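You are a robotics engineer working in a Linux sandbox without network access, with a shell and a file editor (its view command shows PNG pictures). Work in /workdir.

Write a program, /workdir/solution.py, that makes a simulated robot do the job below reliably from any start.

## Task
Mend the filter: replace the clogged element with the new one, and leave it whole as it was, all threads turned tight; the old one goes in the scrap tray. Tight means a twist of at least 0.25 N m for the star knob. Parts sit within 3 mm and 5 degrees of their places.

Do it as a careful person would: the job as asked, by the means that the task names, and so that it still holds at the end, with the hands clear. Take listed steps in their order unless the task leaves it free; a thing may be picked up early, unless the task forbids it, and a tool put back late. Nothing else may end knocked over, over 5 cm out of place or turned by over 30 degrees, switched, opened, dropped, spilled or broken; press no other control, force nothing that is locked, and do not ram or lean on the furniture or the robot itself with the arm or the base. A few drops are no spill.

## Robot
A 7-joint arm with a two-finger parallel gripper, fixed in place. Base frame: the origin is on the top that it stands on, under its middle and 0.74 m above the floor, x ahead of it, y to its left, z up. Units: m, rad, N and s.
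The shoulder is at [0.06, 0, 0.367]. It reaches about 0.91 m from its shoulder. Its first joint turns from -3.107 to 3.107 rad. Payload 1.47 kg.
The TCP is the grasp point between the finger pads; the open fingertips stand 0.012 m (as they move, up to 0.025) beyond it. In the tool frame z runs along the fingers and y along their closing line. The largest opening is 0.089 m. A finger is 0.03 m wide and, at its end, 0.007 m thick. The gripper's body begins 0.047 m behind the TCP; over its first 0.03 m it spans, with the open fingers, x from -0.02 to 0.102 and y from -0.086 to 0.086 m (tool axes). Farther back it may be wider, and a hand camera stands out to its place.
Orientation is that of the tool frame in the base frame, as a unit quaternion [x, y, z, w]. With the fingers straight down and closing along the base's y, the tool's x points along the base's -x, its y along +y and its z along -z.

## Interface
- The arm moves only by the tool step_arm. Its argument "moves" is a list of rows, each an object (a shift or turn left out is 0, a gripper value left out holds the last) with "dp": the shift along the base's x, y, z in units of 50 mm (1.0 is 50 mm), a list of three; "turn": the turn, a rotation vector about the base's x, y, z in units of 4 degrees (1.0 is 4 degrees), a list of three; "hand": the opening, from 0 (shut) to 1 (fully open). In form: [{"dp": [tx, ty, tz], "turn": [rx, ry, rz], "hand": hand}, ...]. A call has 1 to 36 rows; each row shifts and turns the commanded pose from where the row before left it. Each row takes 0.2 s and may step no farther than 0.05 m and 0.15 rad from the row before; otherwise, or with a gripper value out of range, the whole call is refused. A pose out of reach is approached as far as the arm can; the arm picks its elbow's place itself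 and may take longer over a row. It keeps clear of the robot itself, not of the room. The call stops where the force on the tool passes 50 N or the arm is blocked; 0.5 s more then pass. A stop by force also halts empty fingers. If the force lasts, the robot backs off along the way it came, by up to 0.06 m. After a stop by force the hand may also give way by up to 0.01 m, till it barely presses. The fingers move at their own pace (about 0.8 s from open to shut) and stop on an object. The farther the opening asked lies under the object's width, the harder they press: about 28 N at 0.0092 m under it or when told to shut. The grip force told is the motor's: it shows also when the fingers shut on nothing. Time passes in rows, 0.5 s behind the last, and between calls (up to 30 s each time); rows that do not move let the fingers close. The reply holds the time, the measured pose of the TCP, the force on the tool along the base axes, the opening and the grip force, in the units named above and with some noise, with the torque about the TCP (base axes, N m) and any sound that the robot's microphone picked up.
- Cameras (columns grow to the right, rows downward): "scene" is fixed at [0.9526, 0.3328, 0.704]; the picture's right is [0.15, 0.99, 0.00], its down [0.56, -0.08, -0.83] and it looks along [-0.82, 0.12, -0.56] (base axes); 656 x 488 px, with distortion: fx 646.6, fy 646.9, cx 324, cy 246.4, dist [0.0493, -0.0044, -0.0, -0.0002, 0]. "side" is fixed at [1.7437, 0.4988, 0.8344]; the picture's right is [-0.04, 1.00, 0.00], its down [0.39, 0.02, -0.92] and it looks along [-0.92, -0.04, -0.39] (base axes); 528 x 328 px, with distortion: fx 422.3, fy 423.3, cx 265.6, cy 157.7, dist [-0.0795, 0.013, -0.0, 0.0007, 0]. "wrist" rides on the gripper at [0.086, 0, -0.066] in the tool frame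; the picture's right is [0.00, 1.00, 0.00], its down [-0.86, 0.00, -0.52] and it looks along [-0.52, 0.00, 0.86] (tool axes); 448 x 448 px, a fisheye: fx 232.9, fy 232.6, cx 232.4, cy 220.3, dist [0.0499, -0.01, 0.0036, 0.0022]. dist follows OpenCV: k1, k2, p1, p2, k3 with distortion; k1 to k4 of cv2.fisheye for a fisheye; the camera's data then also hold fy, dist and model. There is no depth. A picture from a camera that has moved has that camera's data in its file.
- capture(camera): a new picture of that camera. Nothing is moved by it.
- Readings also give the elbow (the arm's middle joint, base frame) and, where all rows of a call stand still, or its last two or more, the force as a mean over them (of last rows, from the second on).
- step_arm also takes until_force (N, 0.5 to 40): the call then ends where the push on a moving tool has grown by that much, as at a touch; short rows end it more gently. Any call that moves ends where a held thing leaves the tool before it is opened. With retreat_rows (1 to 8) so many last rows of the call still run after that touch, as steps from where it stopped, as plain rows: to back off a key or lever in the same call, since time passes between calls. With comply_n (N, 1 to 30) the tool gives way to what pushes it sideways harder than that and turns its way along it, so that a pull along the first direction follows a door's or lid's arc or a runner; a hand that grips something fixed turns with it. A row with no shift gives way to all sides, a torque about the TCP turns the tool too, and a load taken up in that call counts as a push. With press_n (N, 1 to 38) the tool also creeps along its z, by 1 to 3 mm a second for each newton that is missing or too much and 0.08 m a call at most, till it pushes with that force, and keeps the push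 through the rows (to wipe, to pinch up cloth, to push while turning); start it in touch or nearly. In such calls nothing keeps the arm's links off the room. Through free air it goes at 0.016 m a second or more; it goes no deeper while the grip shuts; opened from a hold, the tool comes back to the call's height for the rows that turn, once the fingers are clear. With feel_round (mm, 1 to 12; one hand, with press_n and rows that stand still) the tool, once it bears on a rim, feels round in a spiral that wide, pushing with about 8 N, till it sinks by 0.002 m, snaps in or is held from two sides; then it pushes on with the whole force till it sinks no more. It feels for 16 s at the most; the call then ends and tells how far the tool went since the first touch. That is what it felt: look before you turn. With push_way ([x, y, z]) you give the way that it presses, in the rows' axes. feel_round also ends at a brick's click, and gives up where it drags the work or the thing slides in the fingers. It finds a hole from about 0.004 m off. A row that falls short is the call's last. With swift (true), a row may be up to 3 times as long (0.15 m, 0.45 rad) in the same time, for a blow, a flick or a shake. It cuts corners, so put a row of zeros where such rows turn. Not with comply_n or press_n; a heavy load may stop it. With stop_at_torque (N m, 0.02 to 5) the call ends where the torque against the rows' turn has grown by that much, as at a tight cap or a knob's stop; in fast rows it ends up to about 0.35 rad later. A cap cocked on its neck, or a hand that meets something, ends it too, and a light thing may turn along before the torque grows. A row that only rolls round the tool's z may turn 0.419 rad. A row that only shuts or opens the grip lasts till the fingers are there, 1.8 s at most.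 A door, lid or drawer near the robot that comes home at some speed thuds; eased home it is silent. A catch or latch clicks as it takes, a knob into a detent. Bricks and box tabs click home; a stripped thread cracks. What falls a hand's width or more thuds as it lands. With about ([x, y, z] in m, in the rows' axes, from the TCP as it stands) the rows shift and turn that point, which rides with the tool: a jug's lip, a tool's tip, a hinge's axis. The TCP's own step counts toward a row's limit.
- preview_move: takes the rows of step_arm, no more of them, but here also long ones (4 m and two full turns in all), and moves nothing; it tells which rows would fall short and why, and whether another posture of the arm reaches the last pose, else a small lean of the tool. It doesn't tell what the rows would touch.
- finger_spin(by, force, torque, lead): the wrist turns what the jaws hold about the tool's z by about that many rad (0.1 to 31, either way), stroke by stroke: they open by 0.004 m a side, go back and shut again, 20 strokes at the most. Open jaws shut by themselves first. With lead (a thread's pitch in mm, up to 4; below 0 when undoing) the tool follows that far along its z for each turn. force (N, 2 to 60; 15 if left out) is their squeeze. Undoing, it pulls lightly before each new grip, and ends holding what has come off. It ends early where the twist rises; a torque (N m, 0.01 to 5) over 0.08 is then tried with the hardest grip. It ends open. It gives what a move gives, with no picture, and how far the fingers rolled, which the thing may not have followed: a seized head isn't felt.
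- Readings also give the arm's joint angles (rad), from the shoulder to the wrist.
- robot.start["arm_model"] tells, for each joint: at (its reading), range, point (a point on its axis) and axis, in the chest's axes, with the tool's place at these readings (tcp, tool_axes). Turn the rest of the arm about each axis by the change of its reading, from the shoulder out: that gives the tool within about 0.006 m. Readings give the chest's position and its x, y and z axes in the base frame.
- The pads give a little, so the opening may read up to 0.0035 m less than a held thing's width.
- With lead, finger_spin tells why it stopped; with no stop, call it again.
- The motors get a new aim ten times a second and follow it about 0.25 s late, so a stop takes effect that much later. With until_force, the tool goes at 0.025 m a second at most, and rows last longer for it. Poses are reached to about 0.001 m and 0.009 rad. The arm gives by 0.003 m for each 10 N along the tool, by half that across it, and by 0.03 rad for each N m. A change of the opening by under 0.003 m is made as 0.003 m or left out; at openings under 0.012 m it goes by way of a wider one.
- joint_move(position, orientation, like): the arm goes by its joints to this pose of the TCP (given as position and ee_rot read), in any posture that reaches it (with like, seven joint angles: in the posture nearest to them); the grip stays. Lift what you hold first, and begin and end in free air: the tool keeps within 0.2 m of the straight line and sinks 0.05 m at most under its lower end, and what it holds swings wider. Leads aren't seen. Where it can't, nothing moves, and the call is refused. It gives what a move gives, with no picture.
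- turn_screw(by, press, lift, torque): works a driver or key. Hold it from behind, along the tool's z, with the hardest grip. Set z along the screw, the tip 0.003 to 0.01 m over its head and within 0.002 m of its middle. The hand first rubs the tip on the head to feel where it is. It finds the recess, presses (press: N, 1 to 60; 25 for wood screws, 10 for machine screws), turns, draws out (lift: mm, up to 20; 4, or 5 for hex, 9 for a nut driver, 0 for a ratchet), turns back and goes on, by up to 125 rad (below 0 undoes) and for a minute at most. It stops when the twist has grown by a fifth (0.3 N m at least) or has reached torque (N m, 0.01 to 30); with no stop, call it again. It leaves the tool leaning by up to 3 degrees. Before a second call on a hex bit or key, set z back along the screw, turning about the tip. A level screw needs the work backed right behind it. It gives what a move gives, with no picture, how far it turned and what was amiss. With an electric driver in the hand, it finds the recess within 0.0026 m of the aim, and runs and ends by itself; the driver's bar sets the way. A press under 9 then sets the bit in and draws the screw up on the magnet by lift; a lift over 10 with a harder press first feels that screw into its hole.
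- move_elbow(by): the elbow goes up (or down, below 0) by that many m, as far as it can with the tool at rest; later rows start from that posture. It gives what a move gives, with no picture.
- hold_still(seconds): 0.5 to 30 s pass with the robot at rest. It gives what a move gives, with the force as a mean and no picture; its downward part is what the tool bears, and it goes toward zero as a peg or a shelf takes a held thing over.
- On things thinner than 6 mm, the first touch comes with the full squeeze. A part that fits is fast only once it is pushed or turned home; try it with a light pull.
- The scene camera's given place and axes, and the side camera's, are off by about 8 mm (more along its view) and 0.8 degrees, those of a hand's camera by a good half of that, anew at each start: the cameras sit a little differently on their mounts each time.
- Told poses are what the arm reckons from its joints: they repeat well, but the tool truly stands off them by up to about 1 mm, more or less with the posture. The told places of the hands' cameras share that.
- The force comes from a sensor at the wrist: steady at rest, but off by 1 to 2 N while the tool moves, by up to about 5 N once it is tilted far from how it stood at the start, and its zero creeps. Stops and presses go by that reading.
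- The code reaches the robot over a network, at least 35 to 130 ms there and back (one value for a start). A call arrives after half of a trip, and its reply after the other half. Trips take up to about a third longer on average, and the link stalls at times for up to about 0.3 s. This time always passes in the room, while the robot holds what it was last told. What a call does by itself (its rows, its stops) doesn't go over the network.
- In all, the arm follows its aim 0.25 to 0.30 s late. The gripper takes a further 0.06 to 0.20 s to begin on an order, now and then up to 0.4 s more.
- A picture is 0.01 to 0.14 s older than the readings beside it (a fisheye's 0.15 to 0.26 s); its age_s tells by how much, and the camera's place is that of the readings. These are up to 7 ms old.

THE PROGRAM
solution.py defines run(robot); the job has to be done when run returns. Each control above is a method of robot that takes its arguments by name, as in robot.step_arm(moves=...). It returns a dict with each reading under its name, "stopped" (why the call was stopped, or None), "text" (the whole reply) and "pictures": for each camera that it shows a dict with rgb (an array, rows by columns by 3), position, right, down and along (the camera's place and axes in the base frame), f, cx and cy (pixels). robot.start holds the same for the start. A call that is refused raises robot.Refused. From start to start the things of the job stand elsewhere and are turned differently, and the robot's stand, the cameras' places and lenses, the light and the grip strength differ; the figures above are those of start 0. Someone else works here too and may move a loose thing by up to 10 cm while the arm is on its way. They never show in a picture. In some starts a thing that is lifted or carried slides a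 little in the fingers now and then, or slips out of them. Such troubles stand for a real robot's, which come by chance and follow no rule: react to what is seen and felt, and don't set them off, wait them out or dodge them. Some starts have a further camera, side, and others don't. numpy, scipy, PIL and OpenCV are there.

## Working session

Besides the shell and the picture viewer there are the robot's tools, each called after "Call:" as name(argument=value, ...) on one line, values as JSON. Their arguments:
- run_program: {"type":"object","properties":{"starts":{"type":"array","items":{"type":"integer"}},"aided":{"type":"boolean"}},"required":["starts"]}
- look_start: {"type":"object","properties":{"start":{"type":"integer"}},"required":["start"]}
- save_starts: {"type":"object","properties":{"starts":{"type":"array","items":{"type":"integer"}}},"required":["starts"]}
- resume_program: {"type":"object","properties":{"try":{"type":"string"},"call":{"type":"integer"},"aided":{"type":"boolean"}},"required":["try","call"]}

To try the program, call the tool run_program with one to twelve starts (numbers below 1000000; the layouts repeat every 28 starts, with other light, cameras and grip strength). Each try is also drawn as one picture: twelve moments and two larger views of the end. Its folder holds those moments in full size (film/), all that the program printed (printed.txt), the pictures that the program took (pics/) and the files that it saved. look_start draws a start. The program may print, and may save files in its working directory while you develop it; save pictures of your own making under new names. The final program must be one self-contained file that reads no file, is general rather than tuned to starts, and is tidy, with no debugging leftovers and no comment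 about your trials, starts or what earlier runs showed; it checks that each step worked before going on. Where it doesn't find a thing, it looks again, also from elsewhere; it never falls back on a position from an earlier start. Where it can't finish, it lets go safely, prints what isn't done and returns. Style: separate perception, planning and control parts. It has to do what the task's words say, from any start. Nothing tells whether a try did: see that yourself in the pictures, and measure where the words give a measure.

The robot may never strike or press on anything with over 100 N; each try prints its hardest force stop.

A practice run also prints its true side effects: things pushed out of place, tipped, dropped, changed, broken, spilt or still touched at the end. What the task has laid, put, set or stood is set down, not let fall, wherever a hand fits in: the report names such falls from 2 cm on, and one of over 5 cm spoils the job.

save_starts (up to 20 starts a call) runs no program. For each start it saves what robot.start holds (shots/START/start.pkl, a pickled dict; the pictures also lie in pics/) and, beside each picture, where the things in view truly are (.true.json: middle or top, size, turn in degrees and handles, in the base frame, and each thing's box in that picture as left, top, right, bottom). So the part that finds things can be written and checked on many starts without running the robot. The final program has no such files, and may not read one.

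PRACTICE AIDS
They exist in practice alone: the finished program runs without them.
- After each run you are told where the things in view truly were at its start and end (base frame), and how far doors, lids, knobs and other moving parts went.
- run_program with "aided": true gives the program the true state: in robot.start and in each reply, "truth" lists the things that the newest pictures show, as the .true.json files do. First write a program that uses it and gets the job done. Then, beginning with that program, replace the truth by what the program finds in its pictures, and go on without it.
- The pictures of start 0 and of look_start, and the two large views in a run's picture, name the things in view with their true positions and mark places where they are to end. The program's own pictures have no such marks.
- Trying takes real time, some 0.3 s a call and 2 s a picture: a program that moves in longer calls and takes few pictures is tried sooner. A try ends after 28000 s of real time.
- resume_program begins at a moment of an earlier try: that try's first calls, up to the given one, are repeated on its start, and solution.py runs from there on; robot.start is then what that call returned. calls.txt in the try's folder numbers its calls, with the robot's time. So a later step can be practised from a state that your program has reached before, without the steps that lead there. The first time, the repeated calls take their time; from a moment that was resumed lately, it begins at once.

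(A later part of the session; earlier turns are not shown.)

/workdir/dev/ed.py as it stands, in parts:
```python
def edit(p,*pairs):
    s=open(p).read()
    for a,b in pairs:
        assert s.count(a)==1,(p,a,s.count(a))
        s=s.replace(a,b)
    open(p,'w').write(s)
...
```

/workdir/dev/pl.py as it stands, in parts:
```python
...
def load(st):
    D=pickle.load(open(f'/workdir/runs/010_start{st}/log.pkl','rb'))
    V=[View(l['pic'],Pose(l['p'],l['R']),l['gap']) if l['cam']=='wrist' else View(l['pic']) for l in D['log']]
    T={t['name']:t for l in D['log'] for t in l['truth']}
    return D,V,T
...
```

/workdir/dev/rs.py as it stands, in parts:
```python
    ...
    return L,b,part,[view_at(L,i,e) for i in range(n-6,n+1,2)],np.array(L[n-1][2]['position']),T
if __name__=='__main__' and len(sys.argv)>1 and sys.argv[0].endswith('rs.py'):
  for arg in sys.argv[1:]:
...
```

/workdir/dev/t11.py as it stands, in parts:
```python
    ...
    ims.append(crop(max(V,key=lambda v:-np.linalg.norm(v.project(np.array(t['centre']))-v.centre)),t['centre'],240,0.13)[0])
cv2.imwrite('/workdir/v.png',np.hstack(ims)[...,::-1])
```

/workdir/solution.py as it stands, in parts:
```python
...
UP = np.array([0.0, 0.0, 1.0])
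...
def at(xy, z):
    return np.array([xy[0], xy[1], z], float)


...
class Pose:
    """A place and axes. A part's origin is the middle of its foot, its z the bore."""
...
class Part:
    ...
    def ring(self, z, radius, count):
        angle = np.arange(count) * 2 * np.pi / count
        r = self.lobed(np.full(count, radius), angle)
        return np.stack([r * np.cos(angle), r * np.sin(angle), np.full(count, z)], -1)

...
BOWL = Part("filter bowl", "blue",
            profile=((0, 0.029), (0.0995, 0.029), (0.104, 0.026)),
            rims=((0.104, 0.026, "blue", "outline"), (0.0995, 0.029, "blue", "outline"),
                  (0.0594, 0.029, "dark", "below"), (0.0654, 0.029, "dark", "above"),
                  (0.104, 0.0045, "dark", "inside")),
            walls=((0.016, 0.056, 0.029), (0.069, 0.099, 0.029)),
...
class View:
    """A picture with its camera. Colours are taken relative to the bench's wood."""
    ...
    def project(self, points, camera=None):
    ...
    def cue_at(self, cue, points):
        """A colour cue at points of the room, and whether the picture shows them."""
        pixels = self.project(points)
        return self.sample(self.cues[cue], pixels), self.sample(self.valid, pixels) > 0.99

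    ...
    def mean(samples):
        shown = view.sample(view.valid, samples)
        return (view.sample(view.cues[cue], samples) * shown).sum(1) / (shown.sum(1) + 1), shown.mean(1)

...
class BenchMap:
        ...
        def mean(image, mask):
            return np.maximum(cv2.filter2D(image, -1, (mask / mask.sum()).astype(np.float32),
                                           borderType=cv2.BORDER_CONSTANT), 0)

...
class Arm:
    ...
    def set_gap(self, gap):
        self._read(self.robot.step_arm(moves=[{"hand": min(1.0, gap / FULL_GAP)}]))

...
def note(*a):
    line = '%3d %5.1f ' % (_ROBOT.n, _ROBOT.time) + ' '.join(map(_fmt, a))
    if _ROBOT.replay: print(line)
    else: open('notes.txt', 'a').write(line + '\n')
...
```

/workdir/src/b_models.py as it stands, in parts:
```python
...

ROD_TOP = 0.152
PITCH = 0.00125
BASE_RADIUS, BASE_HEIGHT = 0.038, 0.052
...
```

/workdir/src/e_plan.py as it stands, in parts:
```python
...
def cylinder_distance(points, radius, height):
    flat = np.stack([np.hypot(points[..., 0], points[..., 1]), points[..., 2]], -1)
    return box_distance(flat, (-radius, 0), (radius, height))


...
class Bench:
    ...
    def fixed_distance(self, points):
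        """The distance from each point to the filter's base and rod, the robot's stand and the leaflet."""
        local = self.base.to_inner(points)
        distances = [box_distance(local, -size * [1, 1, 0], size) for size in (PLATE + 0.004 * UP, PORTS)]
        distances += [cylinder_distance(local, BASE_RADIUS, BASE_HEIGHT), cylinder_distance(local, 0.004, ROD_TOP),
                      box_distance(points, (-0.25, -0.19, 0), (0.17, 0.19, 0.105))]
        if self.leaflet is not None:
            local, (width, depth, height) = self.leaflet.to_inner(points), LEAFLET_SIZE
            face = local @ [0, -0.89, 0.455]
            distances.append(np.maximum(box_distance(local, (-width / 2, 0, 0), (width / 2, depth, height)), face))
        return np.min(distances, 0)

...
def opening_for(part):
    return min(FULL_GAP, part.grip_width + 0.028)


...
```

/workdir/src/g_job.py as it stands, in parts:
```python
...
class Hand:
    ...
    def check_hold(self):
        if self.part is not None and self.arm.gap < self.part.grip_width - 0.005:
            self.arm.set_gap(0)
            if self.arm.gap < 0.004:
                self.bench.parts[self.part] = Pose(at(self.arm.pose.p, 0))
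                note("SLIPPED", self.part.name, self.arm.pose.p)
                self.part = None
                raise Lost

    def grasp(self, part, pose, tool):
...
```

```bash
cd /workdir && python3 - <<'E'
exec(open('/workdir/dev/ed.py').read())
edit('src/g_job.py',('''        if self.part is not None and self.arm.gap < self.part.grip_width - 0.005:
            self.arm.set_gap(0)
            if self.arm.gap < 0.004:
                self.bench.parts[self.part] = Pose(at(self.arm.pose.p, 0))
                note("SLIPPED", self.part.name, self.arm.pose.p)
                self.part = None
                raise Lost
''','''        """Raises Lost if the held part has slipped out, so that the fingers shut on nothing or on the bare rod."""
        arm, part = self.arm, self.part
        if part is not None and arm.gap < part.grip_width - 0.005:
            arm.set_gap(0)
            if arm.gap < 2 * ROD_RADIUS + 0.004:
                note("SLIPPED", part.name, arm.pose.p)
                self.part, self.bench.parts[part] = None, Pose(at(arm.pose.p, 0))
                arm.set_gap(opening_for(part))
                raise Lost
'''))
edit('src/b_models.py',('ROD_TOP = 0.152\n','ROD_RADIUS, ROD_TOP = 0.004, 0.152\n'))
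edit('src/e_plan.py',('''        distances += [cylinder_distance(local, BASE_RADIUS, BASE_HEIGHT), cylinder_distance(local, 0.004, ROD_TOP),
''','''        distances += [cylinder_distance(local, BASE_RADIUS, BASE_HEIGHT), cylinder_distance(local, ROD_RADIUS, ROD_TOP),
'''))
E
python3 dev/build.py && awk 'length>120{print FILENAME": "FNR": "length}' solution.py; grep -n "note(\|truth\|open(\|pickle" solution.py; python3 -m pyflakes solution.py 2>&1 | head; python3 - <<'E'
import ast,re
s=open('/workdir/solution.py').read(); t=ast.parse(s)
names=[n.name for n in ast.walk(t) if isinstance(n,(ast.FunctionDef,ast.ClassDef))]+[x.id for n in t.body if isinstance(n,ast.Assign) for tg in n.targets for x in ast.walk(tg) if isinstance(x,ast.Name)]
print('unused',[n for n in names if len(re.findall(r'\b'+n+r'\b',s))<2])
for f in ast.walk(t):
    if isinstance(f,ast.FunctionDef):
        st={x.id for x in ast.walk(f) if isinstance(x,ast.Name) and isinstance(x.ctx,ast.Store)}|{a.arg for a in f.args.args}; ld={x.id for x in ast.walk(f) if isinstance(x,ast.Name) and isinstance(x.ctx,ast.Load)}
        u=st-ld-{'_','self'}
        if u: print(f.name,u)
E
cp -r src src_v4
```

```text
1709 lines
python3.13: No module named pyflakes
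unused ['run', '__matmul__', '__eq__', '__hash__']
```

Call:
run_program(starts=[200,201,202,203,204,205,206,207,208,209,210,211])

```text
start 200: the program ran to its end; ended at 469 s after 237 calls; force stops 0; side effects: none; picture: runs/041_start200/film.png
truly, at the start (base frame, m): new element middle [0.31, -0.637, 0.04], turned -56.0 degrees; filter bowl middle [0.23, -0.6, 0.092], turned -90.0 degrees; star knob middle [0.23, -0.6, 0.156], turned -90.0 degrees; scrap tray top [0.25, -0.38, 0.004], turned -90.0 degrees; scrap tray middle [0.25, -0.38, 0.018], turned -90.0 degrees
truly, at the end (base frame, m): new element middle [0.23, -0.6, 0.08], turned -82.0 degrees; filter bowl middle [0.23, -0.6, 0.092], turned -86.0 degrees; star knob middle [0.23, -0.6, 0.156], turned -122.0 degrees; clogged element middle [0.252, -0.383, 0.044], turned -79.0 degrees; scrap tray top [0.25, -0.38, 0.004], turned -90.0 degrees; coolant filter leaflet middle [0.471, -0.7, 0.133], turned -95.0 degrees; scrap tray middle [0.25, -0.38, 0.018], turned -90.0 degrees
The star knob bears a twist of 0.42 N m.
The filter is mended.

start 201: the program ran to its end; ended at 468 s after 250 calls; force stops 0; side effects: none; picture: runs/041_start201/film.png
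truly, at the start (base frame, m): new element middle [0.591, -0.337, 0.04], turned 165.0 degrees; filter bowl middle [0.445, -0.262, 0.092], turned -45.0 degrees; star knob middle [0.445, -0.262, 0.156], turned -45.0 degrees; scrap tray top [0.304, -0.092, 0.004], turned -45.0 degrees; scrap tray middle [0.304, -0.092, 0.018], turned -45.0 degrees
truly, at the end (base frame, m): new element middle [0.445, -0.262, 0.08], turned 163.0 degrees; filter bowl middle [0.445, -0.261, 0.092], turned -45.0 degrees; star knob middle [0.445, -0.262, 0.156], turned 154.0 degrees; clogged element middle [0.308, -0.094, 0.044], turned -32.0 degrees; scrap tray top [0.304, -0.092, 0.004], turned -45.0 degrees; scrap tray middle [0.304, -0.092, 0.018], turned -45.0 degrees; coolant filter leaflet middle [0.607, 0.014, 0.133], turned -41.0 degrees
The star knob bears a twist of 0.75 N m.
The filter is mended.

start 202: the program ran to its end; ended at 610 s after 301 calls; force stops 0; side effects: none; picture: runs/041_start202/film.png
truly, at the start (base frame, m): new element middle [0.192, 0.39, 0.04], turned 25.0 degrees; filter bowl middle [0.226, 0.481, 0.092], turned 45.0 degrees; star knob middle [0.226, 0.481, 0.156], turned 45.0 degrees; scrap tray top [0.057, 0.339, 0.004], turned 45.0 degrees; scrap tray middle [0.057, 0.339, 0.018], turned 45.0 degrees; coolant filter leaflet middle [0.003, 0.714, 0.133], turned 39.0 degrees
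truly, at the end (base frame, m): new element middle [0.227, 0.481, 0.08], turned -5.0 degrees; filter bowl middle [0.226, 0.481, 0.092], turned 40.0 degrees; star knob middle [0.226, 0.481, 0.156], turned 22.0 degrees; clogged element middle [0.057, 0.343, 0.044], turned 95.0 degrees; scrap tray top [0.057, 0.339, 0.004], turned 45.0 degrees; scrap tray middle [0.057, 0.339, 0.018], turned 45.0 degrees; coolant filter leaflet middle [0.003, 0.714, 0.133], turned 39.0 degrees
The star knob bears a twist of 0.62 N m.
The filter is mended.

start 203: the program ran to its end; ended at 447 s after 237 calls; force stops 0; side effects: none; picture: runs/041_start203/film.png
truly, at the start (base frame, m): new element middle [0.738, -0.303, 0.04], turned 78.0 degrees; filter bowl middle [0.552, -0.297, 0.092], turned -45.0 degrees; star knob middle [0.552, -0.297, 0.156], turned -45.0 degrees; scrap tray top [0.41, -0.127, 0.004], turned -45.0 degrees; scrap tray middle [0.41, -0.127, 0.018], turned -45.0 degrees
truly, at the end (base frame, m): new element middle [0.552, -0.297, 0.08], turned 71.0 degrees; filter bowl middle [0.552, -0.297, 0.092], turned -44.0 degrees; star knob middle [0.552, -0.297, 0.156], turned -79.0 degrees; clogged element middle [0.414, -0.129, 0.044], turned -34.0 degrees; scrap tray top [0.41, -0.127, 0.004], turned -45.0 degrees; coolant filter leaflet middle [0.808, -0.16, 0.133], turned -45.0 degrees; scrap tray middle [0.41, -0.127, 0.018], turned -45.0 degrees
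The star knob bears a twist of 0.54 N m.
The filter is mended.

start 204: the program ran to its end; ended at 465 s after 239 calls; force stops 0; side effects: none; picture: runs/041_start204/film.png
truly, at the start (base frame, m): new element middle [0.605, 0.391, 0.04], turned 20.0 degrees; filter bowl middle [0.438, 0.41, 0.092], turned 45.0 degrees; star knob middle [0.438, 0.41, 0.156], turned 45.0 degrees; scrap tray top [0.269, 0.269, 0.004], turned 45.0 degrees; coolant filter leaflet middle [0.171, 0.511, 0.133], turned 53.0 degrees; scrap tray middle [0.269, 0.269, 0.018], turned 45.0 degrees
truly, at the end (base frame, m): new element middle [0.439, 0.41, 0.08], turned 31.0 degrees; filter bowl middle [0.439, 0.409, 0.092], turned 44.0 degrees; star knob middle [0.438, 0.41, 0.156], turned -32.0 degrees; clogged element middle [0.271, 0.269, 0.044], turned 50.0 degrees; scrap tray top [0.269, 0.269, 0.004], turned 45.0 degrees; coolant filter leaflet middle [0.171, 0.511, 0.133], turned 53.0 degrees; scrap tray middle [0.269, 0.269, 0.018], turned 45.0 degrees
The star knob bears a twist of 0.38 N m.
The filter is mended.

start 205: the program ran to its end; ended at 484 s after 257 calls; force stops 0; side effects: none; picture: runs/041_start205/film.png
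truly, at the start (base frame, m): new element middle [0.278, -0.73, 0.04], turned -46.0 degrees; filter bowl middle [0.23, -0.6, 0.092], turned -90.0 degrees; star knob middle [0.23, -0.6, 0.156], turned -90.0 degrees; scrap tray top [0.25, -0.38, 0.004], turned -90.0 degrees; scrap tray middle [0.25, -0.38, 0.018], turned -90.0 degrees
truly, at the end (base frame, m): new element middle [0.23, -0.6, 0.08], turned -59.0 degrees; filter bowl middle [0.23, -0.601, 0.092], turned -90.0 degrees; star knob middle [0.23, -0.6, 0.156], turned -122.0 degrees; clogged element middle [0.251, -0.383, 0.044], turned -79.0 degrees; scrap tray top [0.25, -0.38, 0.004], turned -90.0 degrees; coolant filter leaflet middle [0.513, -0.667, 0.133], turned -95.0 degrees; scrap tray middle [0.25, -0.38, 0.018], turned -90.0 degrees
The star knob bears a twist of 0.66 N m.
The filter is mended.

start 206: the program ran to its end; ended at 551 s after 280 calls; force stops 0; side effects: none; picture: runs/041_start206/film.png
truly, at the start (base frame, m): new element middle [0.266, 0.686, 0.04], turned -111.0 degrees; filter bowl middle [0.191, 0.516, 0.092], turned 45.0 degrees; star knob middle [0.191, 0.516, 0.156], turned 45.0 degrees; scrap tray top [0.021, 0.375, 0.004], turned 45.0 degrees; scrap tray middle [0.021, 0.375, 0.018], turned 45.0 degrees
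truly, at the end (base frame, m): new element middle [0.191, 0.516, 0.08], turned -108.0 degrees; filter bowl middle [0.191, 0.517, 0.092], turned 129.0 degrees; star knob middle [0.191, 0.516, 0.156], turned -2.0 degrees; clogged element middle [0.023, 0.378, 0.044], turned 90.0 degrees; scrap tray top [0.021, 0.375, 0.004], turned 45.0 degrees; coolant filter leaflet middle [0.066, 0.705, 0.133], turned 45.0 degrees; scrap tray middle [0.021, 0.375, 0.018], turned 45.0 degrees
The star knob bears a twist of 0.57 N m.
The filter is mended.

start 207: the program ran to its end; ended at 447 s after 237 calls; force stops 0; side effects: none; picture: runs/041_start207/film.png
truly, at the start (base frame, m): new element middle [0.262, 0.316, 0.04], turned 114.0 degrees; filter bowl middle [0.23, 0.45, 0.092], turned -90.0 degrees; star knob middle [0.23, 0.45, 0.156], turned -90.0 degrees; scrap tray top [0.25, 0.67, 0.004], turned -90.0 degrees
truly, at the end (base frame, m): new element middle [0.23, 0.45, 0.08], turned 126.0 degrees; filter bowl middle [0.23, 0.451, 0.092], turned -90.0 degrees; star knob middle [0.23, 0.45, 0.156], turned -130.0 degrees; clogged element middle [0.249, 0.669, 0.044], turned -85.0 degrees; scrap tray top [0.25, 0.67, 0.004], turned -90.0 degrees; coolant filter leaflet middle [0.472, 0.56, 0.133], turned -88.0 degrees; scrap tray middle [0.25, 0.67, 0.018], turned -90.0 degrees
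The star knob bears a twist of 0.53 N m.
The filter is mended.

start 208: the program ran to its end; ended at 484 s after 242 calls; force stops 0; side effects: none; picture: runs/041_start208/film.png
truly, at the start (base frame, m): new element middle [0.71, -0.259, 0.04], turned 87.0 degrees; filter bowl middle [0.587, -0.262, 0.092], turned -45.0 degrees; star knob middle [0.587, -0.262, 0.156], turned -45.0 degrees; scrap tray top [0.445, -0.092, 0.004], turned -45.0 degrees
truly, at the end (base frame, m): new element middle [0.587, -0.262, 0.08], turned 78.0 degrees; filter bowl middle [0.587, -0.262, 0.092], turned -41.0 degrees; star knob middle [0.587, -0.262, 0.156], turned -75.0 degrees; clogged element middle [0.449, -0.093, 0.044], turned -32.0 degrees; scrap tray top [0.445, -0.092, 0.004], turned -45.0 degrees; coolant filter leaflet middle [0.806, -0.108, 0.133], turned -36.0 degrees; scrap tray middle [0.445, -0.092, 0.018], turned -45.0 degrees
The star knob bears a twist of 0.50 N m.
The filter is mended.

start 209: the program ran to its end; ended at 489 s after 243 calls; force stops 0; side effects: none; picture: runs/041_start209/film.png
truly, at the start (base frame, m): new element middle [0.049, 0.653, 0.04], turned -52.0 degrees; filter bowl middle [0.127, 0.509, 0.092], turned -135.0 degrees; star knob middle [0.127, 0.509, 0.156], turned -135.0 degrees; scrap tray top [0.297, 0.651, 0.004], turned -135.0 degrees
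truly, at the end (base frame, m): new element middle [0.127, 0.509, 0.08], turned -60.0 degrees; filter bowl middle [0.127, 0.51, 0.092], turned -134.0 degrees; star knob middle [0.127, 0.509, 0.156], turned 65.0 degrees; clogged element middle [0.297, 0.646, 0.044], turned -148.0 degrees; scrap tray top [0.297, 0.651, 0.004], turned -135.0 degrees; coolant filter leaflet middle [0.386, 0.409, 0.133], turned -142.0 degrees; scrap tray middle [0.297, 0.651, 0.018], turned -135.0 degrees
The star knob bears a twist of 0.57 N m.
The filter is mended.

start 210: the program ran to its end; ended at 477 s after 241 calls; force stops 0; side effects: none; picture: runs/041_start210/film.png
truly, at the start (base frame, m): new element middle [0.148, 0.671, 0.04], turned -166.0 degrees; filter bowl middle [0.27, 0.55, 0.092], turned 90.0 degrees; star knob middle [0.27, 0.55, 0.156], turned 90.0 degrees; scrap tray top [0.25, 0.33, 0.004], turned 90.0 degrees; scrap tray middle [0.25, 0.33, 0.018], turned 90.0 degrees
truly, at the end (base frame, m): new element middle [0.27, 0.55, 0.08], turned 175.0 degrees; filter bowl middle [0.27, 0.549, 0.092], turned 89.0 degrees; star knob middle [0.27, 0.55, 0.156], turned 111.0 degrees; clogged element middle [0.25, 0.333, 0.044], turned 81.0 degrees; scrap tray top [0.25, 0.33, 0.004], turned 90.0 degrees; scrap tray middle [0.25, 0.33, 0.018], turned 90.0 degrees; coolant filter leaflet middle [-0.095, 0.558, 0.133], turned 95.0 degrees
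The star knob bears a twist of 0.48 N m.
The filter is mended.

start 211: the program ran to its end; ended at 467 s after 243 calls; force stops 0; side effects: none; picture: runs/041_start211/film.png
truly, at the start (base frame, m): new element middle [0.119, -0.455, 0.04], turned -152.0 degrees; filter bowl middle [0.23, -0.6, 0.092], turned -90.0 degrees; star knob middle [0.23, -0.6, 0.156], turned -90.0 degrees; scrap tray top [0.25, -0.38, 0.004], turned -90.0 degrees; scrap tray middle [0.25, -0.38, 0.018], turned -90.0 degrees
truly, at the end (base frame, m): new element middle [0.23, -0.6, 0.08], turned -145.0 degrees; filter bowl middle [0.23, -0.601, 0.092], turned -89.0 degrees; star knob middle [0.23, -0.6, 0.156], turned 119.0 degrees; clogged element middle [0.254, -0.383, 0.044], turned -78.0 degrees; scrap tray top [0.25, -0.38, 0.004], turned -90.0 degrees; scrap tray middle [0.25, -0.38, 0.018], turned -90.0 degrees; coolant filter leaflet middle [0.569, -0.572, 0.133], turned -78.0 degrees
The star knob bears a twist of 0.59 N m.
The filter is mended.
```

View /workdir/runs/041_start202/film.png

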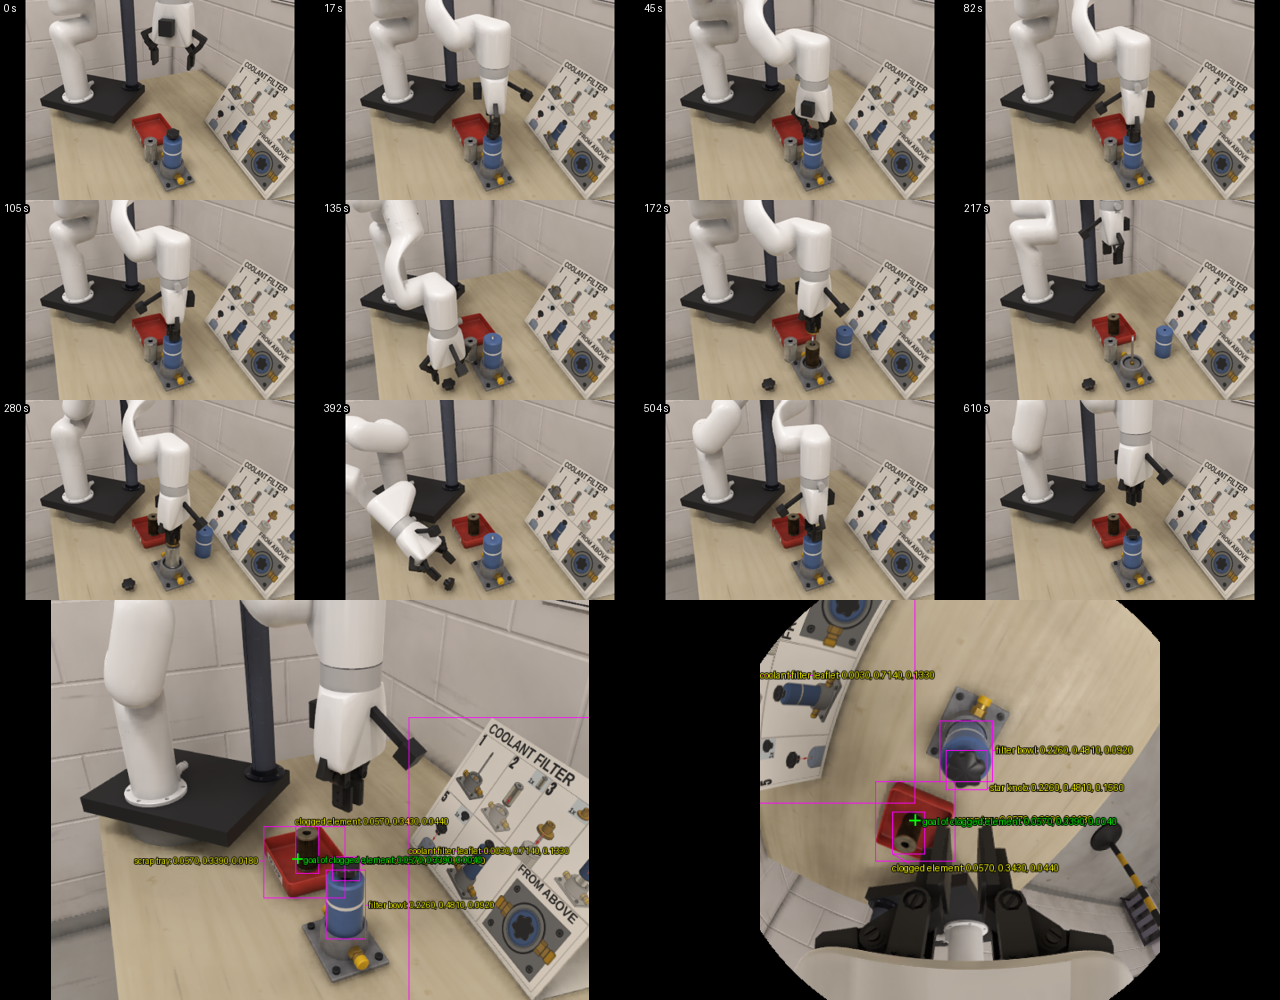

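```bash
cd /workdir && ls runs/041_start202 runs/041_start202/film; ls runs/041_start202/pics | wc -l; ls runs/041_start202/pics | head -8; for d in runs/041_*; do echo "$d joint_moves: $(grep joint_move $d/calls.txt | awk '{printf "%s(%ss) ",$1,$2}') pics $(ls $d/pics/*.png | wc -l)"; done; head -3 runs/041_start202/calls.txt; cat runs/041_start202/printed.txt
```

```text
runs/041_start202:
calls.txt
film
film.png
pics
printed.txt
solution.py

runs/041_start202/film:
00_0s.png
01_17s.png
02_45s.png
03_82s.png
04_105s.png
05_135s.png
06_172s.png
07_217s.png
08_280s.png
09_392s.png
10_504s.png
11_610s.png
88
000_scene.json
000_scene.png
000_side.json
000_side.png
000_wrist.json
000_wrist.png
001_scene.json
001_scene.png
runs/041_start200 joint_moves: 2(2.1s) 118(223.6s)  pics 28
runs/041_start201 joint_moves: 2(1.5s) 123(216.4s)  pics 28
runs/041_start202 joint_moves: 2(5.8s) 118(218.7s) 189(349.1s) 211(404.1s) 233(456.5s)  pics 44
runs/041_start203 joint_moves: 2(1.8s) 118(211.9s)  pics 28
runs/041_start204 joint_moves: 2(5.9s) 118(219.7s)  pics 28
runs/041_start205 joint_moves: 2(1.8s) 118(210.0s) 138(243.2s)  pics 34
runs/041_start206 joint_moves: 2(5.1s) 118(224.1s) 172(322.3s) 195(372.1s)  pics 39
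runs/041_start207 joint_moves: 2(6.3s) 118(214.6s)  pics 28
runs/041_start208 joint_moves: 2(2.1s) 118(211.1s)  pics 28
runs/041_start209 joint_moves: 2(5.4s) 124(242.3s)  pics 28
runs/041_start210 joint_moves: 2(6.5s) 118(220.7s)  pics 28
runs/041_start211 joint_moves: 2(2.1s) 124(227.3s)  pics 28
1 0.1 s capture
2 5.8 s joint_move
3 7.0 s step_arm
The star knob bears a twist of 0.62 N m.
The filter is mended.
```

```bash
cd /workdir && cat > dev/fin.py <<'E'
# fin.py RUNPREFIX : crops of the rod's stack from the last wrist picture that shows brass on it, for each run; axis from the argument list
import sys,glob,json,os,re
exec(open('/workdir/solution.py').read())
def view(f):
    p=json.load(open(f[:-4]+'.json')); p['rgb']=cv2.imread(f)[...,::-1]; return View(p)
def crop(v,c,size,half):
    px=v.project(np.array(c)); s=size/2/(v.focal[0]*half/np.linalg.norm(v.camera.p-c))
    return cv2.warpAffine(v.rgb.astype(np.uint8),np.array([[s,0,size/2-s*px[0]],[0,s,size/2-s*px[1]]]),(size,size),flags=cv2.INTER_CUBIC)
def axis_of(d):
    F=sorted(glob.glob(d+'/pics/*_wrist.png')); return np.mean([view(f).camera.p for f in F[5:9]],0)*[1,1,0]
if __name__=='__main__' and sys.argv[0].endswith('fin.py'):
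    ims=[]
    for d in sorted(glob.glob(f'/workdir/runs/{sys.argv[1]}_*')):
        a=axis_of(d); c=a+0.13*UP; best=None
        for f in sorted(glob.glob(d+'/pics/*_wrist.png'))[-1:18:-1]:
            v=view(f); px=v.project(c)
            if not (10<px[0]<438 and 10<px[1]<438): continue
            if v.cue_at('blue',a+BOWL.ring(0.14,0.02,12))[0].mean()<0.2: best=f,v; break
        im=crop(best[1],c,200,0.075) if best else np.zeros((200,200,3),np.uint8)
        cv2.putText(im,d[-3:]+(' #'+os.path.basename(best[0])[:3] if best else ''),(3,14),0,0.5,(255,255,0),1); ims.append(im)
    while len(ims)%6: ims.append(np.zeros_like(ims[0]))
    cv2.imwrite('/workdir/v.png',np.vstack([np.hstack(ims[i:i+6]) for i in range(0,len(ims),6)])[...,::-1])
E
python3 dev/fin.py 041; python3 - <<'E'
import sys; sys.argv=['x']
exec(open('/workdir/dev/fin.py').read())
rows=[]
for s,idx in ((202,(24,25,26,30,35,40)),(205,(19,20,21,22,26,27)),(206,(22,23,24,25,30,35))):
    F=sorted(glob.glob(f'/workdir/runs/041_start{s}/pics/*_wrist.png')); print(s,len(F),[os.path.basename(f)[:3] for f in F[17:]])
    row=[]
    for i in idx:
        im=cv2.resize(cv2.imread(F[min(i-1,len(F)-1)]),(224,224),interpolation=cv2.INTER_AREA); cv2.putText(im,f'{s} '+os.path.basename(F[min(i-1,len(F)-1)])[:3],(3,14),0,0.5,(0,255,255),1); row.append(im)
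    rows.append(np.hstack(row))
cv2.imwrite('/workdir/v2.png',np.vstack(rows))
E
for s in 202:180,192 205:130,141 206:163,175; do sed -n "${s#*:}p" runs/041_start${s%:*}/calls.txt | tr '\n' ';'; echo; done
```

```text
202 41 ['158', '160', '177', '179', '196', '198', '214', '216', '228', '230', '232', '234', '242', '252', '254', '256', '258', '266', '276', '278', '280', '282', '285', '287']
205 31 ['156', '158', '170', '172', '174', '176', '179', '181', '198', '200', '216', '218', '235', '237']
206 36 ['157', '159', '176', '178', '195', '197', '208', '210', '212', '214', '222', '233', '235', '238', '240', '242', '244', '261', '263']
180 328.8 s step_arm;181 328.9 s capture;182 329.8 s step_arm;183 332.1 s step_arm;184 334.0 s step_arm;185 338.0 s step_arm;186 338.8 s step_arm;187 340.5 s step_arm;188 347.5 s step_arm;189 349.1 s joint_move;190 350.3 s step_arm;191 350.4 s capture;192 352.3 s step_arm;
130 225.6 s capture;131 226.5 s step_arm;132 228.7 s step_arm;133 230.6 s step_arm;134 232.4 s step_arm;135 233.2 s step_arm;136 234.8 s step_arm;137 241.2 s step_arm;138 243.2 s joint_move;139 244.3 s step_arm;140 244.4 s capture;141 246.3 s step_arm;
163 305.0 s step_arm;164 305.1 s capture;165 306.1 s step_arm;166 308.3 s step_arm;167 310.8 s step_arm;168 312.5 s step_arm;169 313.4 s step_arm;170 315.0 s step_arm;171 319.9 s step_arm;172 322.3 s joint_move;173 323.5 s step_arm;174 323.6 s capture;175 325.5 s step_arm;
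```

View /workdir/v.png

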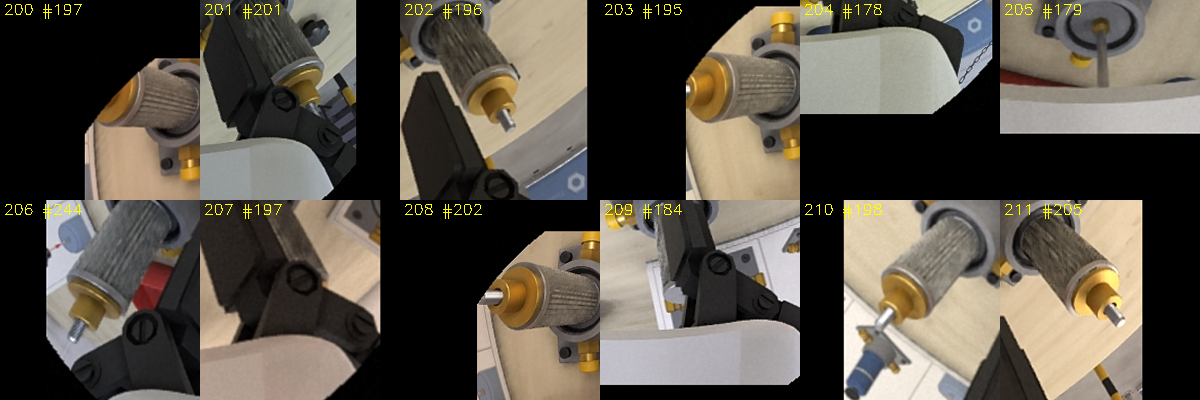

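View /workdir/v2.png

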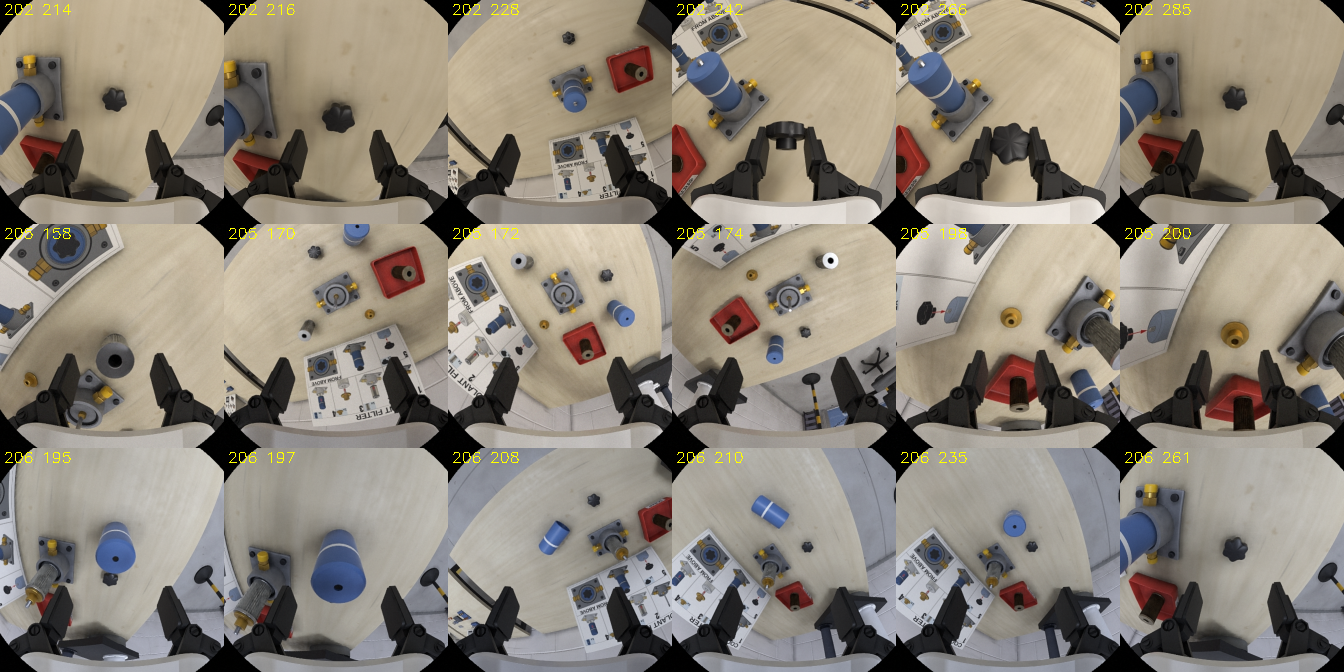

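```bash
cd /workdir && python3 - <<'E'
import cv2,glob,os,numpy as np
rows=[]
for s in (204,205,207,209):
    F=sorted(glob.glob(f'/workdir/runs/041_start{s}/film/*.png')); row=[]
    for f in (F[7],F[8],F[9],F[11]):
        im=cv2.imread(f); im=cv2.resize(im,(360,268),interpolation=cv2.INTER_AREA); cv2.putText(im,f'{s} '+os.path.basename(f)[3:-4],(3,14),0,0.5,(0,0,255),1); row.append(im)
    rows.append(np.hstack(row))
cv2.imwrite('/workdir/v.png',np.vstack(rows))
E
```

```text
(no output)
```

View /workdir/v.png

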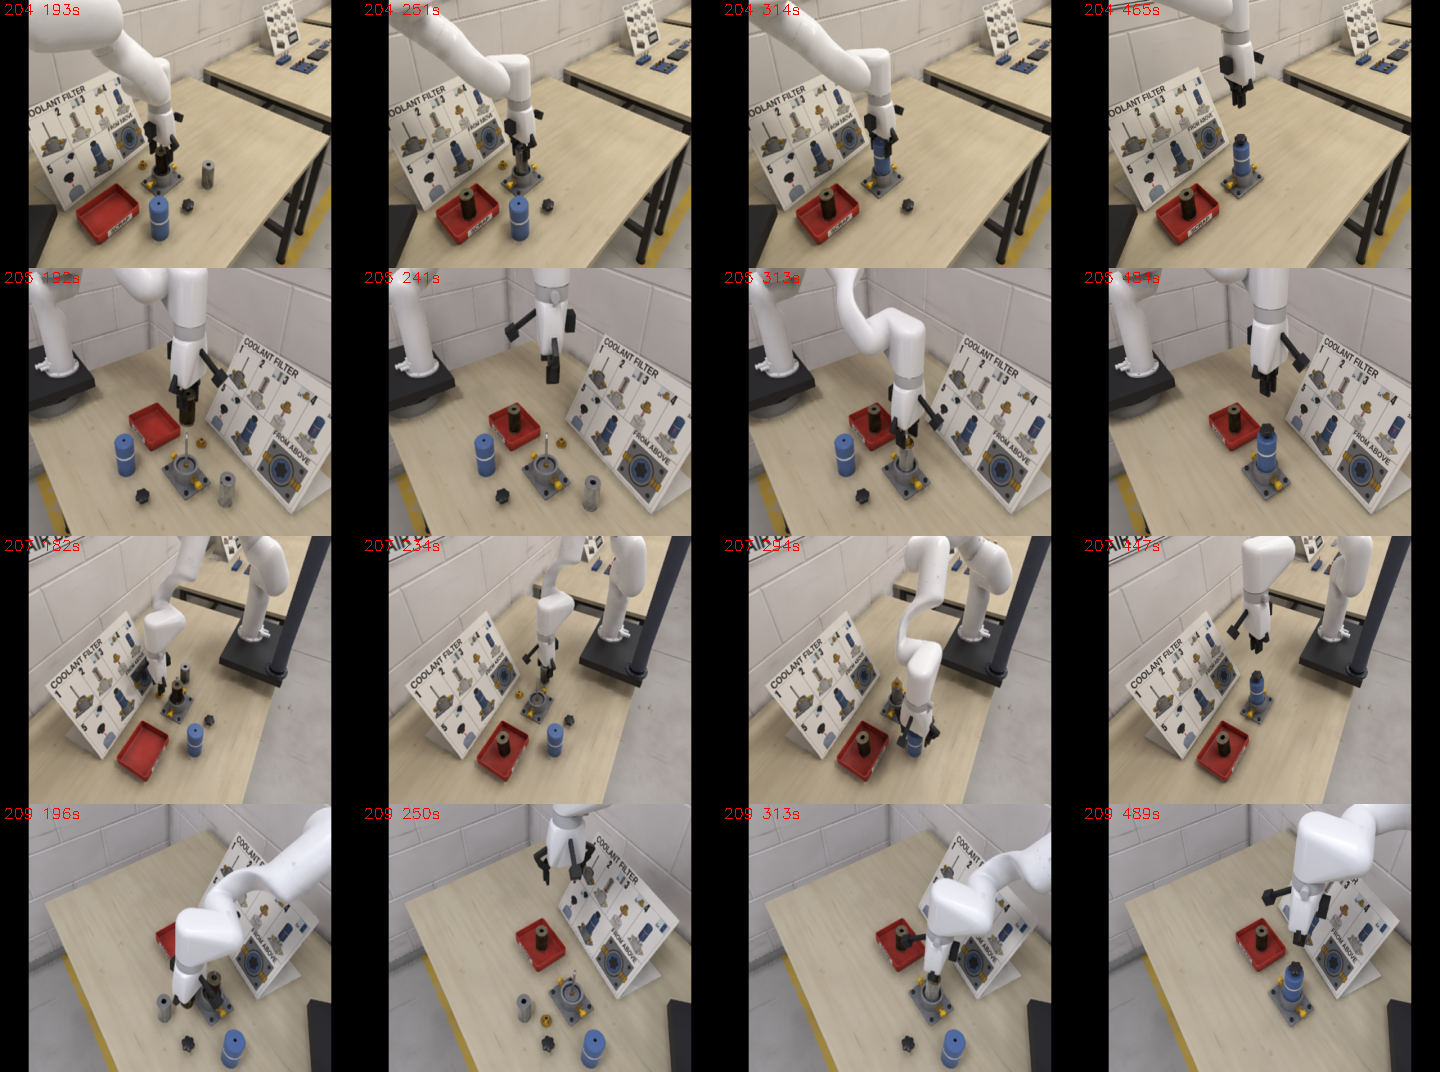

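```bash
cd /workdir; md5sum solution.py
```

```text
2fa6619b540cf7999304da6dbd4270ec  solution.py
```

Call:
run_program(starts=[212,213,214,215,216,217,218,219,220,221,222,223])

```text
start 212: the program ran to its end; ended at 443 s after 237 calls; force stops 0; side effects: none; picture: runs/042_start212/film.png
truly, at the start (base frame, m): new element middle [0.308, -0.161, 0.04], turned -175.0 degrees; filter bowl middle [0.509, -0.268, 0.092], turned 135.0 degrees; star knob middle [0.509, -0.268, 0.156], turned 135.0 degrees; scrap tray top [0.651, -0.438, 0.004], turned 135.0 degrees; coolant filter leaflet middle [0.319, -0.399, 0.133], turned 137.0 degrees
truly, at the end (base frame, m): new element middle [0.509, -0.268, 0.08], turned -172.0 degrees; filter bowl middle [0.509, -0.268, 0.092], turned 136.0 degrees; star knob middle [0.509, -0.268, 0.156], turned 100.0 degrees; clogged element middle [0.629, -0.415, 0.044], turned 130.0 degrees; scrap tray top [0.651, -0.438, 0.004], turned 135.0 degrees; coolant filter leaflet middle [0.319, -0.399, 0.133], turned 137.0 degrees; scrap tray middle [0.651, -0.438, 0.018], turned 135.0 degrees
The star knob bears a twist of 0.63 N m.
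The filter is mended.

start 213: the program ran to its end; ended at 467 s after 237 calls; force stops 0; side effects: none; picture: runs/042_start213/film.png
truly, at the start (base frame, m): new element middle [0.735, -0.314, 0.04], turned 7.0 degrees; filter bowl middle [0.552, -0.297, 0.092], turned -45.0 degrees; star knob middle [0.552, -0.297, 0.156], turned -45.0 degrees; scrap tray top [0.41, -0.127, 0.004], turned -45.0 degrees
truly, at the end (base frame, m): new element middle [0.551, -0.297, 0.08], turned 1.0 degrees; filter bowl middle [0.551, -0.297, 0.092], turned -45.0 degrees; star knob middle [0.552, -0.297, 0.156], turned -80.0 degrees; clogged element middle [0.415, -0.129, 0.044], turned -34.0 degrees; scrap tray top [0.41, -0.127, 0.004], turned -45.0 degrees; scrap tray middle [0.41, -0.127, 0.018], turned -45.0 degrees; coolant filter leaflet middle [0.794, -0.054, 0.133], turned -57.0 degrees
The star knob bears a twist of 0.58 N m.
The filter is mended.

start 214: the program ran to its end; ended at 487 s after 261 calls; force stops 0; side effects: none; picture: runs/042_start214/film.png
truly, at the start (base frame, m): new element middle [0.637, -0.308, 0.04], turned 93.0 degrees; filter bowl middle [0.516, -0.191, 0.092], turned -45.0 degrees; star knob middle [0.516, -0.191, 0.156], turned -45.0 degrees; scrap tray top [0.375, -0.021, 0.004], turned -45.0 degrees
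truly, at the end (base frame, m): new element middle [0.516, -0.192, 0.08], turned 103.0 degrees; filter bowl middle [0.516, -0.192, 0.092], turned -45.0 degrees; star knob middle [0.516, -0.191, 0.156], turned 169.0 degrees; clogged element middle [0.376, -0.023, 0.044], turned 6.0 degrees; scrap tray top [0.375, -0.021, 0.004], turned -45.0 degrees; coolant filter leaflet middle [0.778, -0.085, 0.133], turned -53.0 degrees; scrap tray middle [0.375, -0.021, 0.018], turned -45.0 degrees
The star knob bears a twist of 0.46 N m.
The filter is mended.

start 215: the program ran to its end; ended at 441 s after 237 calls; force stops 0; side effects: none; picture: runs/042_start215/film.png
truly, at the start (base frame, m): new element middle [0.334, -0.686, 0.04], turned -36.0 degrees; filter bowl middle [0.23, -0.6, 0.092], turned -90.0 degrees; star knob middle [0.23, -0.6, 0.156], turned -90.0 degrees; scrap tray top [0.25, -0.38, 0.004], turned -90.0 degrees
truly, at the end (base frame, m): new element middle [0.23, -0.6, 0.08], turned -42.0 degrees; filter bowl middle [0.23, -0.6, 0.092], turned -90.0 degrees; star knob middle [0.23, -0.6, 0.156], turned 174.0 degrees; clogged element middle [0.252, -0.384, 0.044], turned -79.0 degrees; scrap tray top [0.25, -0.38, 0.004], turned -90.0 degrees; scrap tray middle [0.25, -0.38, 0.018], turned -90.0 degrees; coolant filter leaflet middle [0.537, -0.582, 0.133], turned -81.0 degrees
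The star knob bears a twist of 0.54 N m.
The filter is mended.

start 216: the program ran to its end; ended at 470 s after 239 calls; force stops 0; side effects: none; picture: runs/042_start216/film.png
truly, at the start (base frame, m): new element middle [0.59, -0.125, 0.04], turned -141.0 degrees; filter bowl middle [0.481, -0.156, 0.092], turned -45.0 degrees; star knob middle [0.481, -0.156, 0.156], turned -45.0 degrees; scrap tray top [0.339, 0.014, 0.004], turned -45.0 degrees
truly, at the end (base frame, m): new element middle [0.481, -0.156, 0.08], turned -149.0 degrees; filter bowl middle [0.481, -0.155, 0.092], turned -45.0 degrees; star knob middle [0.481, -0.156, 0.156], turned -70.0 degrees; clogged element middle [0.343, 0.013, 0.044], turned 8.0 degrees; scrap tray top [0.339, 0.014, 0.004], turned -45.0 degrees; coolant filter leaflet middle [0.702, 0.002, 0.133], turned -38.0 degrees; scrap tray middle [0.339, 0.014, 0.018], turned -45.0 degrees
The star knob bears a twist of 0.62 N m.
The filter is mended.

start 217: the program ran to its end; ended at 467 s after 237 calls; force stops 0; side effects: none; picture: runs/042_start217/film.png
truly, at the start (base frame, m): new element middle [0.71, 0.211, 0.04], turned 139.0 degrees; filter bowl middle [0.55, 0.23, 0.092], turned 0.0 degrees; star knob middle [0.55, 0.23, 0.156], turned 0.0 degrees; scrap tray top [0.33, 0.25, 0.004], turned 0.0 degrees; coolant filter leaflet middle [0.429, 0.554, 0.133], turned -16.0 degrees; scrap tray middle [0.33, 0.25, 0.018], turned 0.0 degrees
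truly, at the end (base frame, m): new element middle [0.55, 0.229, 0.08], turned 146.0 degrees; filter bowl middle [0.55, 0.23, 0.092], turned 15.0 degrees; star knob middle [0.55, 0.23, 0.156], turned -26.0 degrees; clogged element middle [0.336, 0.249, 0.044], turned 47.0 degrees; scrap tray top [0.33, 0.25, 0.004], turned 0.0 degrees; scrap tray middle [0.33, 0.25, 0.018], turned 0.0 degrees; coolant filter leaflet middle [0.429, 0.554, 0.133], turned -16.0 degrees
The star knob bears a twist of 0.57 N m.
The filter is mended.

start 218: the program ran to its end; ended at 452 s after 237 calls; force stops 0; side effects: none; picture: runs/042_start218/film.png
truly, at the start (base frame, m): new element middle [0.327, 0.272, 0.04], turned 56.0 degrees; filter bowl middle [0.23, 0.55, 0.092], turned -90.0 degrees; star knob middle [0.23, 0.55, 0.156], turned -90.0 degrees; scrap tray top [0.25, 0.77, 0.004], turned -90.0 degrees
truly, at the end (base frame, m): new element middle [0.23, 0.551, 0.08], turned 84.0 degrees; filter bowl middle [0.23, 0.551, 0.092], turned -91.0 degrees; star knob middle [0.23, 0.55, 0.156], turned -126.0 degrees; clogged element middle [0.235, 0.739, 0.044], turned -86.0 degrees; scrap tray top [0.25, 0.77, 0.004], turned -90.0 degrees; scrap tray middle [0.25, 0.77, 0.018], turned -90.0 degrees; coolant filter leaflet middle [0.576, 0.588, 0.133], turned -101.0 degrees
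The star knob bears a twist of 0.67 N m.
The filter is mended.

start 219: the program ran to its end; ended at 478 s after 245 calls; force stops 0; side effects: none; picture: runs/042_start219/film.png
truly, at the start (base frame, m): new element middle [0.418, 0.616, 0.04], turned -47.0 degrees; filter bowl middle [0.226, 0.552, 0.092], turned 45.0 degrees; star knob middle [0.226, 0.552, 0.156], turned 45.0 degrees; scrap tray top [0.057, 0.41, 0.004], turned 45.0 degrees; scrap tray middle [0.057, 0.41, 0.018], turned 45.0 degrees; coolant filter leaflet middle [-0.048, 0.667, 0.133], turned 29.0 degrees
truly, at the end (base frame, m): new element middle [0.226, 0.551, 0.08], turned -32.0 degrees; filter bowl middle [0.226, 0.551, 0.092], turned 44.0 degrees; star knob middle [0.226, 0.552, 0.156], turned 26.0 degrees; clogged element middle [0.058, 0.415, 0.044], turned 92.0 degrees; scrap tray top [0.057, 0.41, 0.004], turned 45.0 degrees; scrap tray middle [0.057, 0.41, 0.018], turned 45.0 degrees; coolant filter leaflet middle [-0.048, 0.667, 0.133], turned 29.0 degrees
The star knob bears a twist of 0.46 N m.
The filter is mended.

start 220: the program ran to its end; ended at 297 s after 163 calls; force stops 0; side effects: none; picture: runs/042_start220/film.png
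truly, at the start (base frame, m): new element middle [0.736, -0.413, 0.04], turned -78.0 degrees; filter bowl middle [0.552, -0.226, 0.092], turned -45.0 degrees; star knob middle [0.552, -0.226, 0.156], turned -45.0 degrees; scrap tray top [0.41, -0.057, 0.004], turned -45.0 degrees
truly, at the end (base frame, m): new element middle [0.808, -0.387, 0.04], turned -76.0 degrees; brass end cap middle [0.631, -0.147, 0.01], turned -34.0 degrees; filter bowl middle [0.391, -0.246, 0.052], turned -57.0 degrees; star knob middle [0.451, -0.336, 0.012], turned -174.0 degrees; clogged element middle [0.414, -0.059, 0.044], turned -30.0 degrees; scrap tray top [0.41, -0.057, 0.004], turned -45.0 degrees; coolant filter leaflet middle [0.847, -0.104, 0.133], turned -34.0 degrees
Stopped, since the hand finds no room to take the new element. Not done: fit the new element; fit the brass cap; fit the bowl; screw the star knob on tight.

start 221: the program ran to its end; ended at 475 s after 241 calls; force stops 0; side effects: none; picture: runs/042_start221/film.png
truly, at the start (base frame, m): new element middle [0.605, -0.34, 0.04], turned 179.0 degrees; filter bowl middle [0.481, -0.226, 0.092], turned -45.0 degrees; star knob middle [0.481, -0.226, 0.156], turned -45.0 degrees; scrap tray top [0.339, -0.057, 0.004], turned -45.0 degrees; scrap tray middle [0.339, -0.057, 0.018], turned -45.0 degrees
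truly, at the end (base frame, m): new element middle [0.481, -0.227, 0.08], turned -176.0 degrees; filter bowl middle [0.48, -0.226, 0.092], turned -42.0 degrees; star knob middle [0.481, -0.226, 0.156], turned -76.0 degrees; clogged element middle [0.341, -0.057, 0.044], turned -28.0 degrees; scrap tray top [0.339, -0.057, 0.004], turned -45.0 degrees; scrap tray middle [0.339, -0.057, 0.018], turned -45.0 degrees; coolant filter leaflet middle [0.61, 0.09, 0.133], turned -53.0 degrees
The star knob bears a twist of 0.45 N m.
The filter is mended.

start 222: the program ran to its end; ended at 450 s after 237 calls; force stops 0; side effects: none; picture: runs/042_start222/film.png
truly, at the start (base frame, m): new element middle [0.512, 0.325, 0.04], turned 55.0 degrees; filter bowl middle [0.438, 0.41, 0.092], turned 45.0 degrees; star knob middle [0.438, 0.41, 0.156], turned 45.0 degrees; scrap tray top [0.269, 0.269, 0.004], turned 45.0 degrees
truly, at the end (base frame, m): new element middle [0.439, 0.41, 0.08], turned 67.0 degrees; filter bowl middle [0.438, 0.41, 0.092], turned 45.0 degrees; star knob middle [0.438, 0.41, 0.156], turned -2.0 degrees; clogged element middle [0.272, 0.272, 0.044], turned 49.0 degrees; scrap tray top [0.269, 0.269, 0.004], turned 45.0 degrees; scrap tray middle [0.269, 0.269, 0.018], turned 45.0 degrees; coolant filter leaflet middle [0.091, 0.6, 0.133], turned 47.0 degrees
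The star knob bears a twist of 0.70 N m.
The filter is mended.

start 223: the program ran to its end; ended at 474 s after 253 calls; force stops 0; side effects: none; picture: runs/042_start223/film.png
truly, at the start (base frame, m): new element middle [0.491, 0.534, 0.04], turned -86.0 degrees; filter bowl middle [0.368, 0.481, 0.092], turned 45.0 degrees; star knob middle [0.368, 0.481, 0.156], turned 45.0 degrees; scrap tray top [0.198, 0.339, 0.004], turned 45.0 degrees
truly, at the end (base frame, m): new element middle [0.368, 0.481, 0.08], turned -79.0 degrees; filter bowl middle [0.367, 0.481, 0.092], turned 41.0 degrees; star knob middle [0.368, 0.481, 0.156], turned 9.0 degrees; clogged element middle [0.201, 0.34, 0.044], turned 54.0 degrees; scrap tray top [0.198, 0.339, 0.004], turned 45.0 degrees; coolant filter leaflet middle [0.193, 0.712, 0.133], turned 60.0 degrees; scrap tray middle [0.198, 0.339, 0.018], turned 45.0 degrees
The star knob bears a twist of 0.63 N m.
The filter is mended.
```

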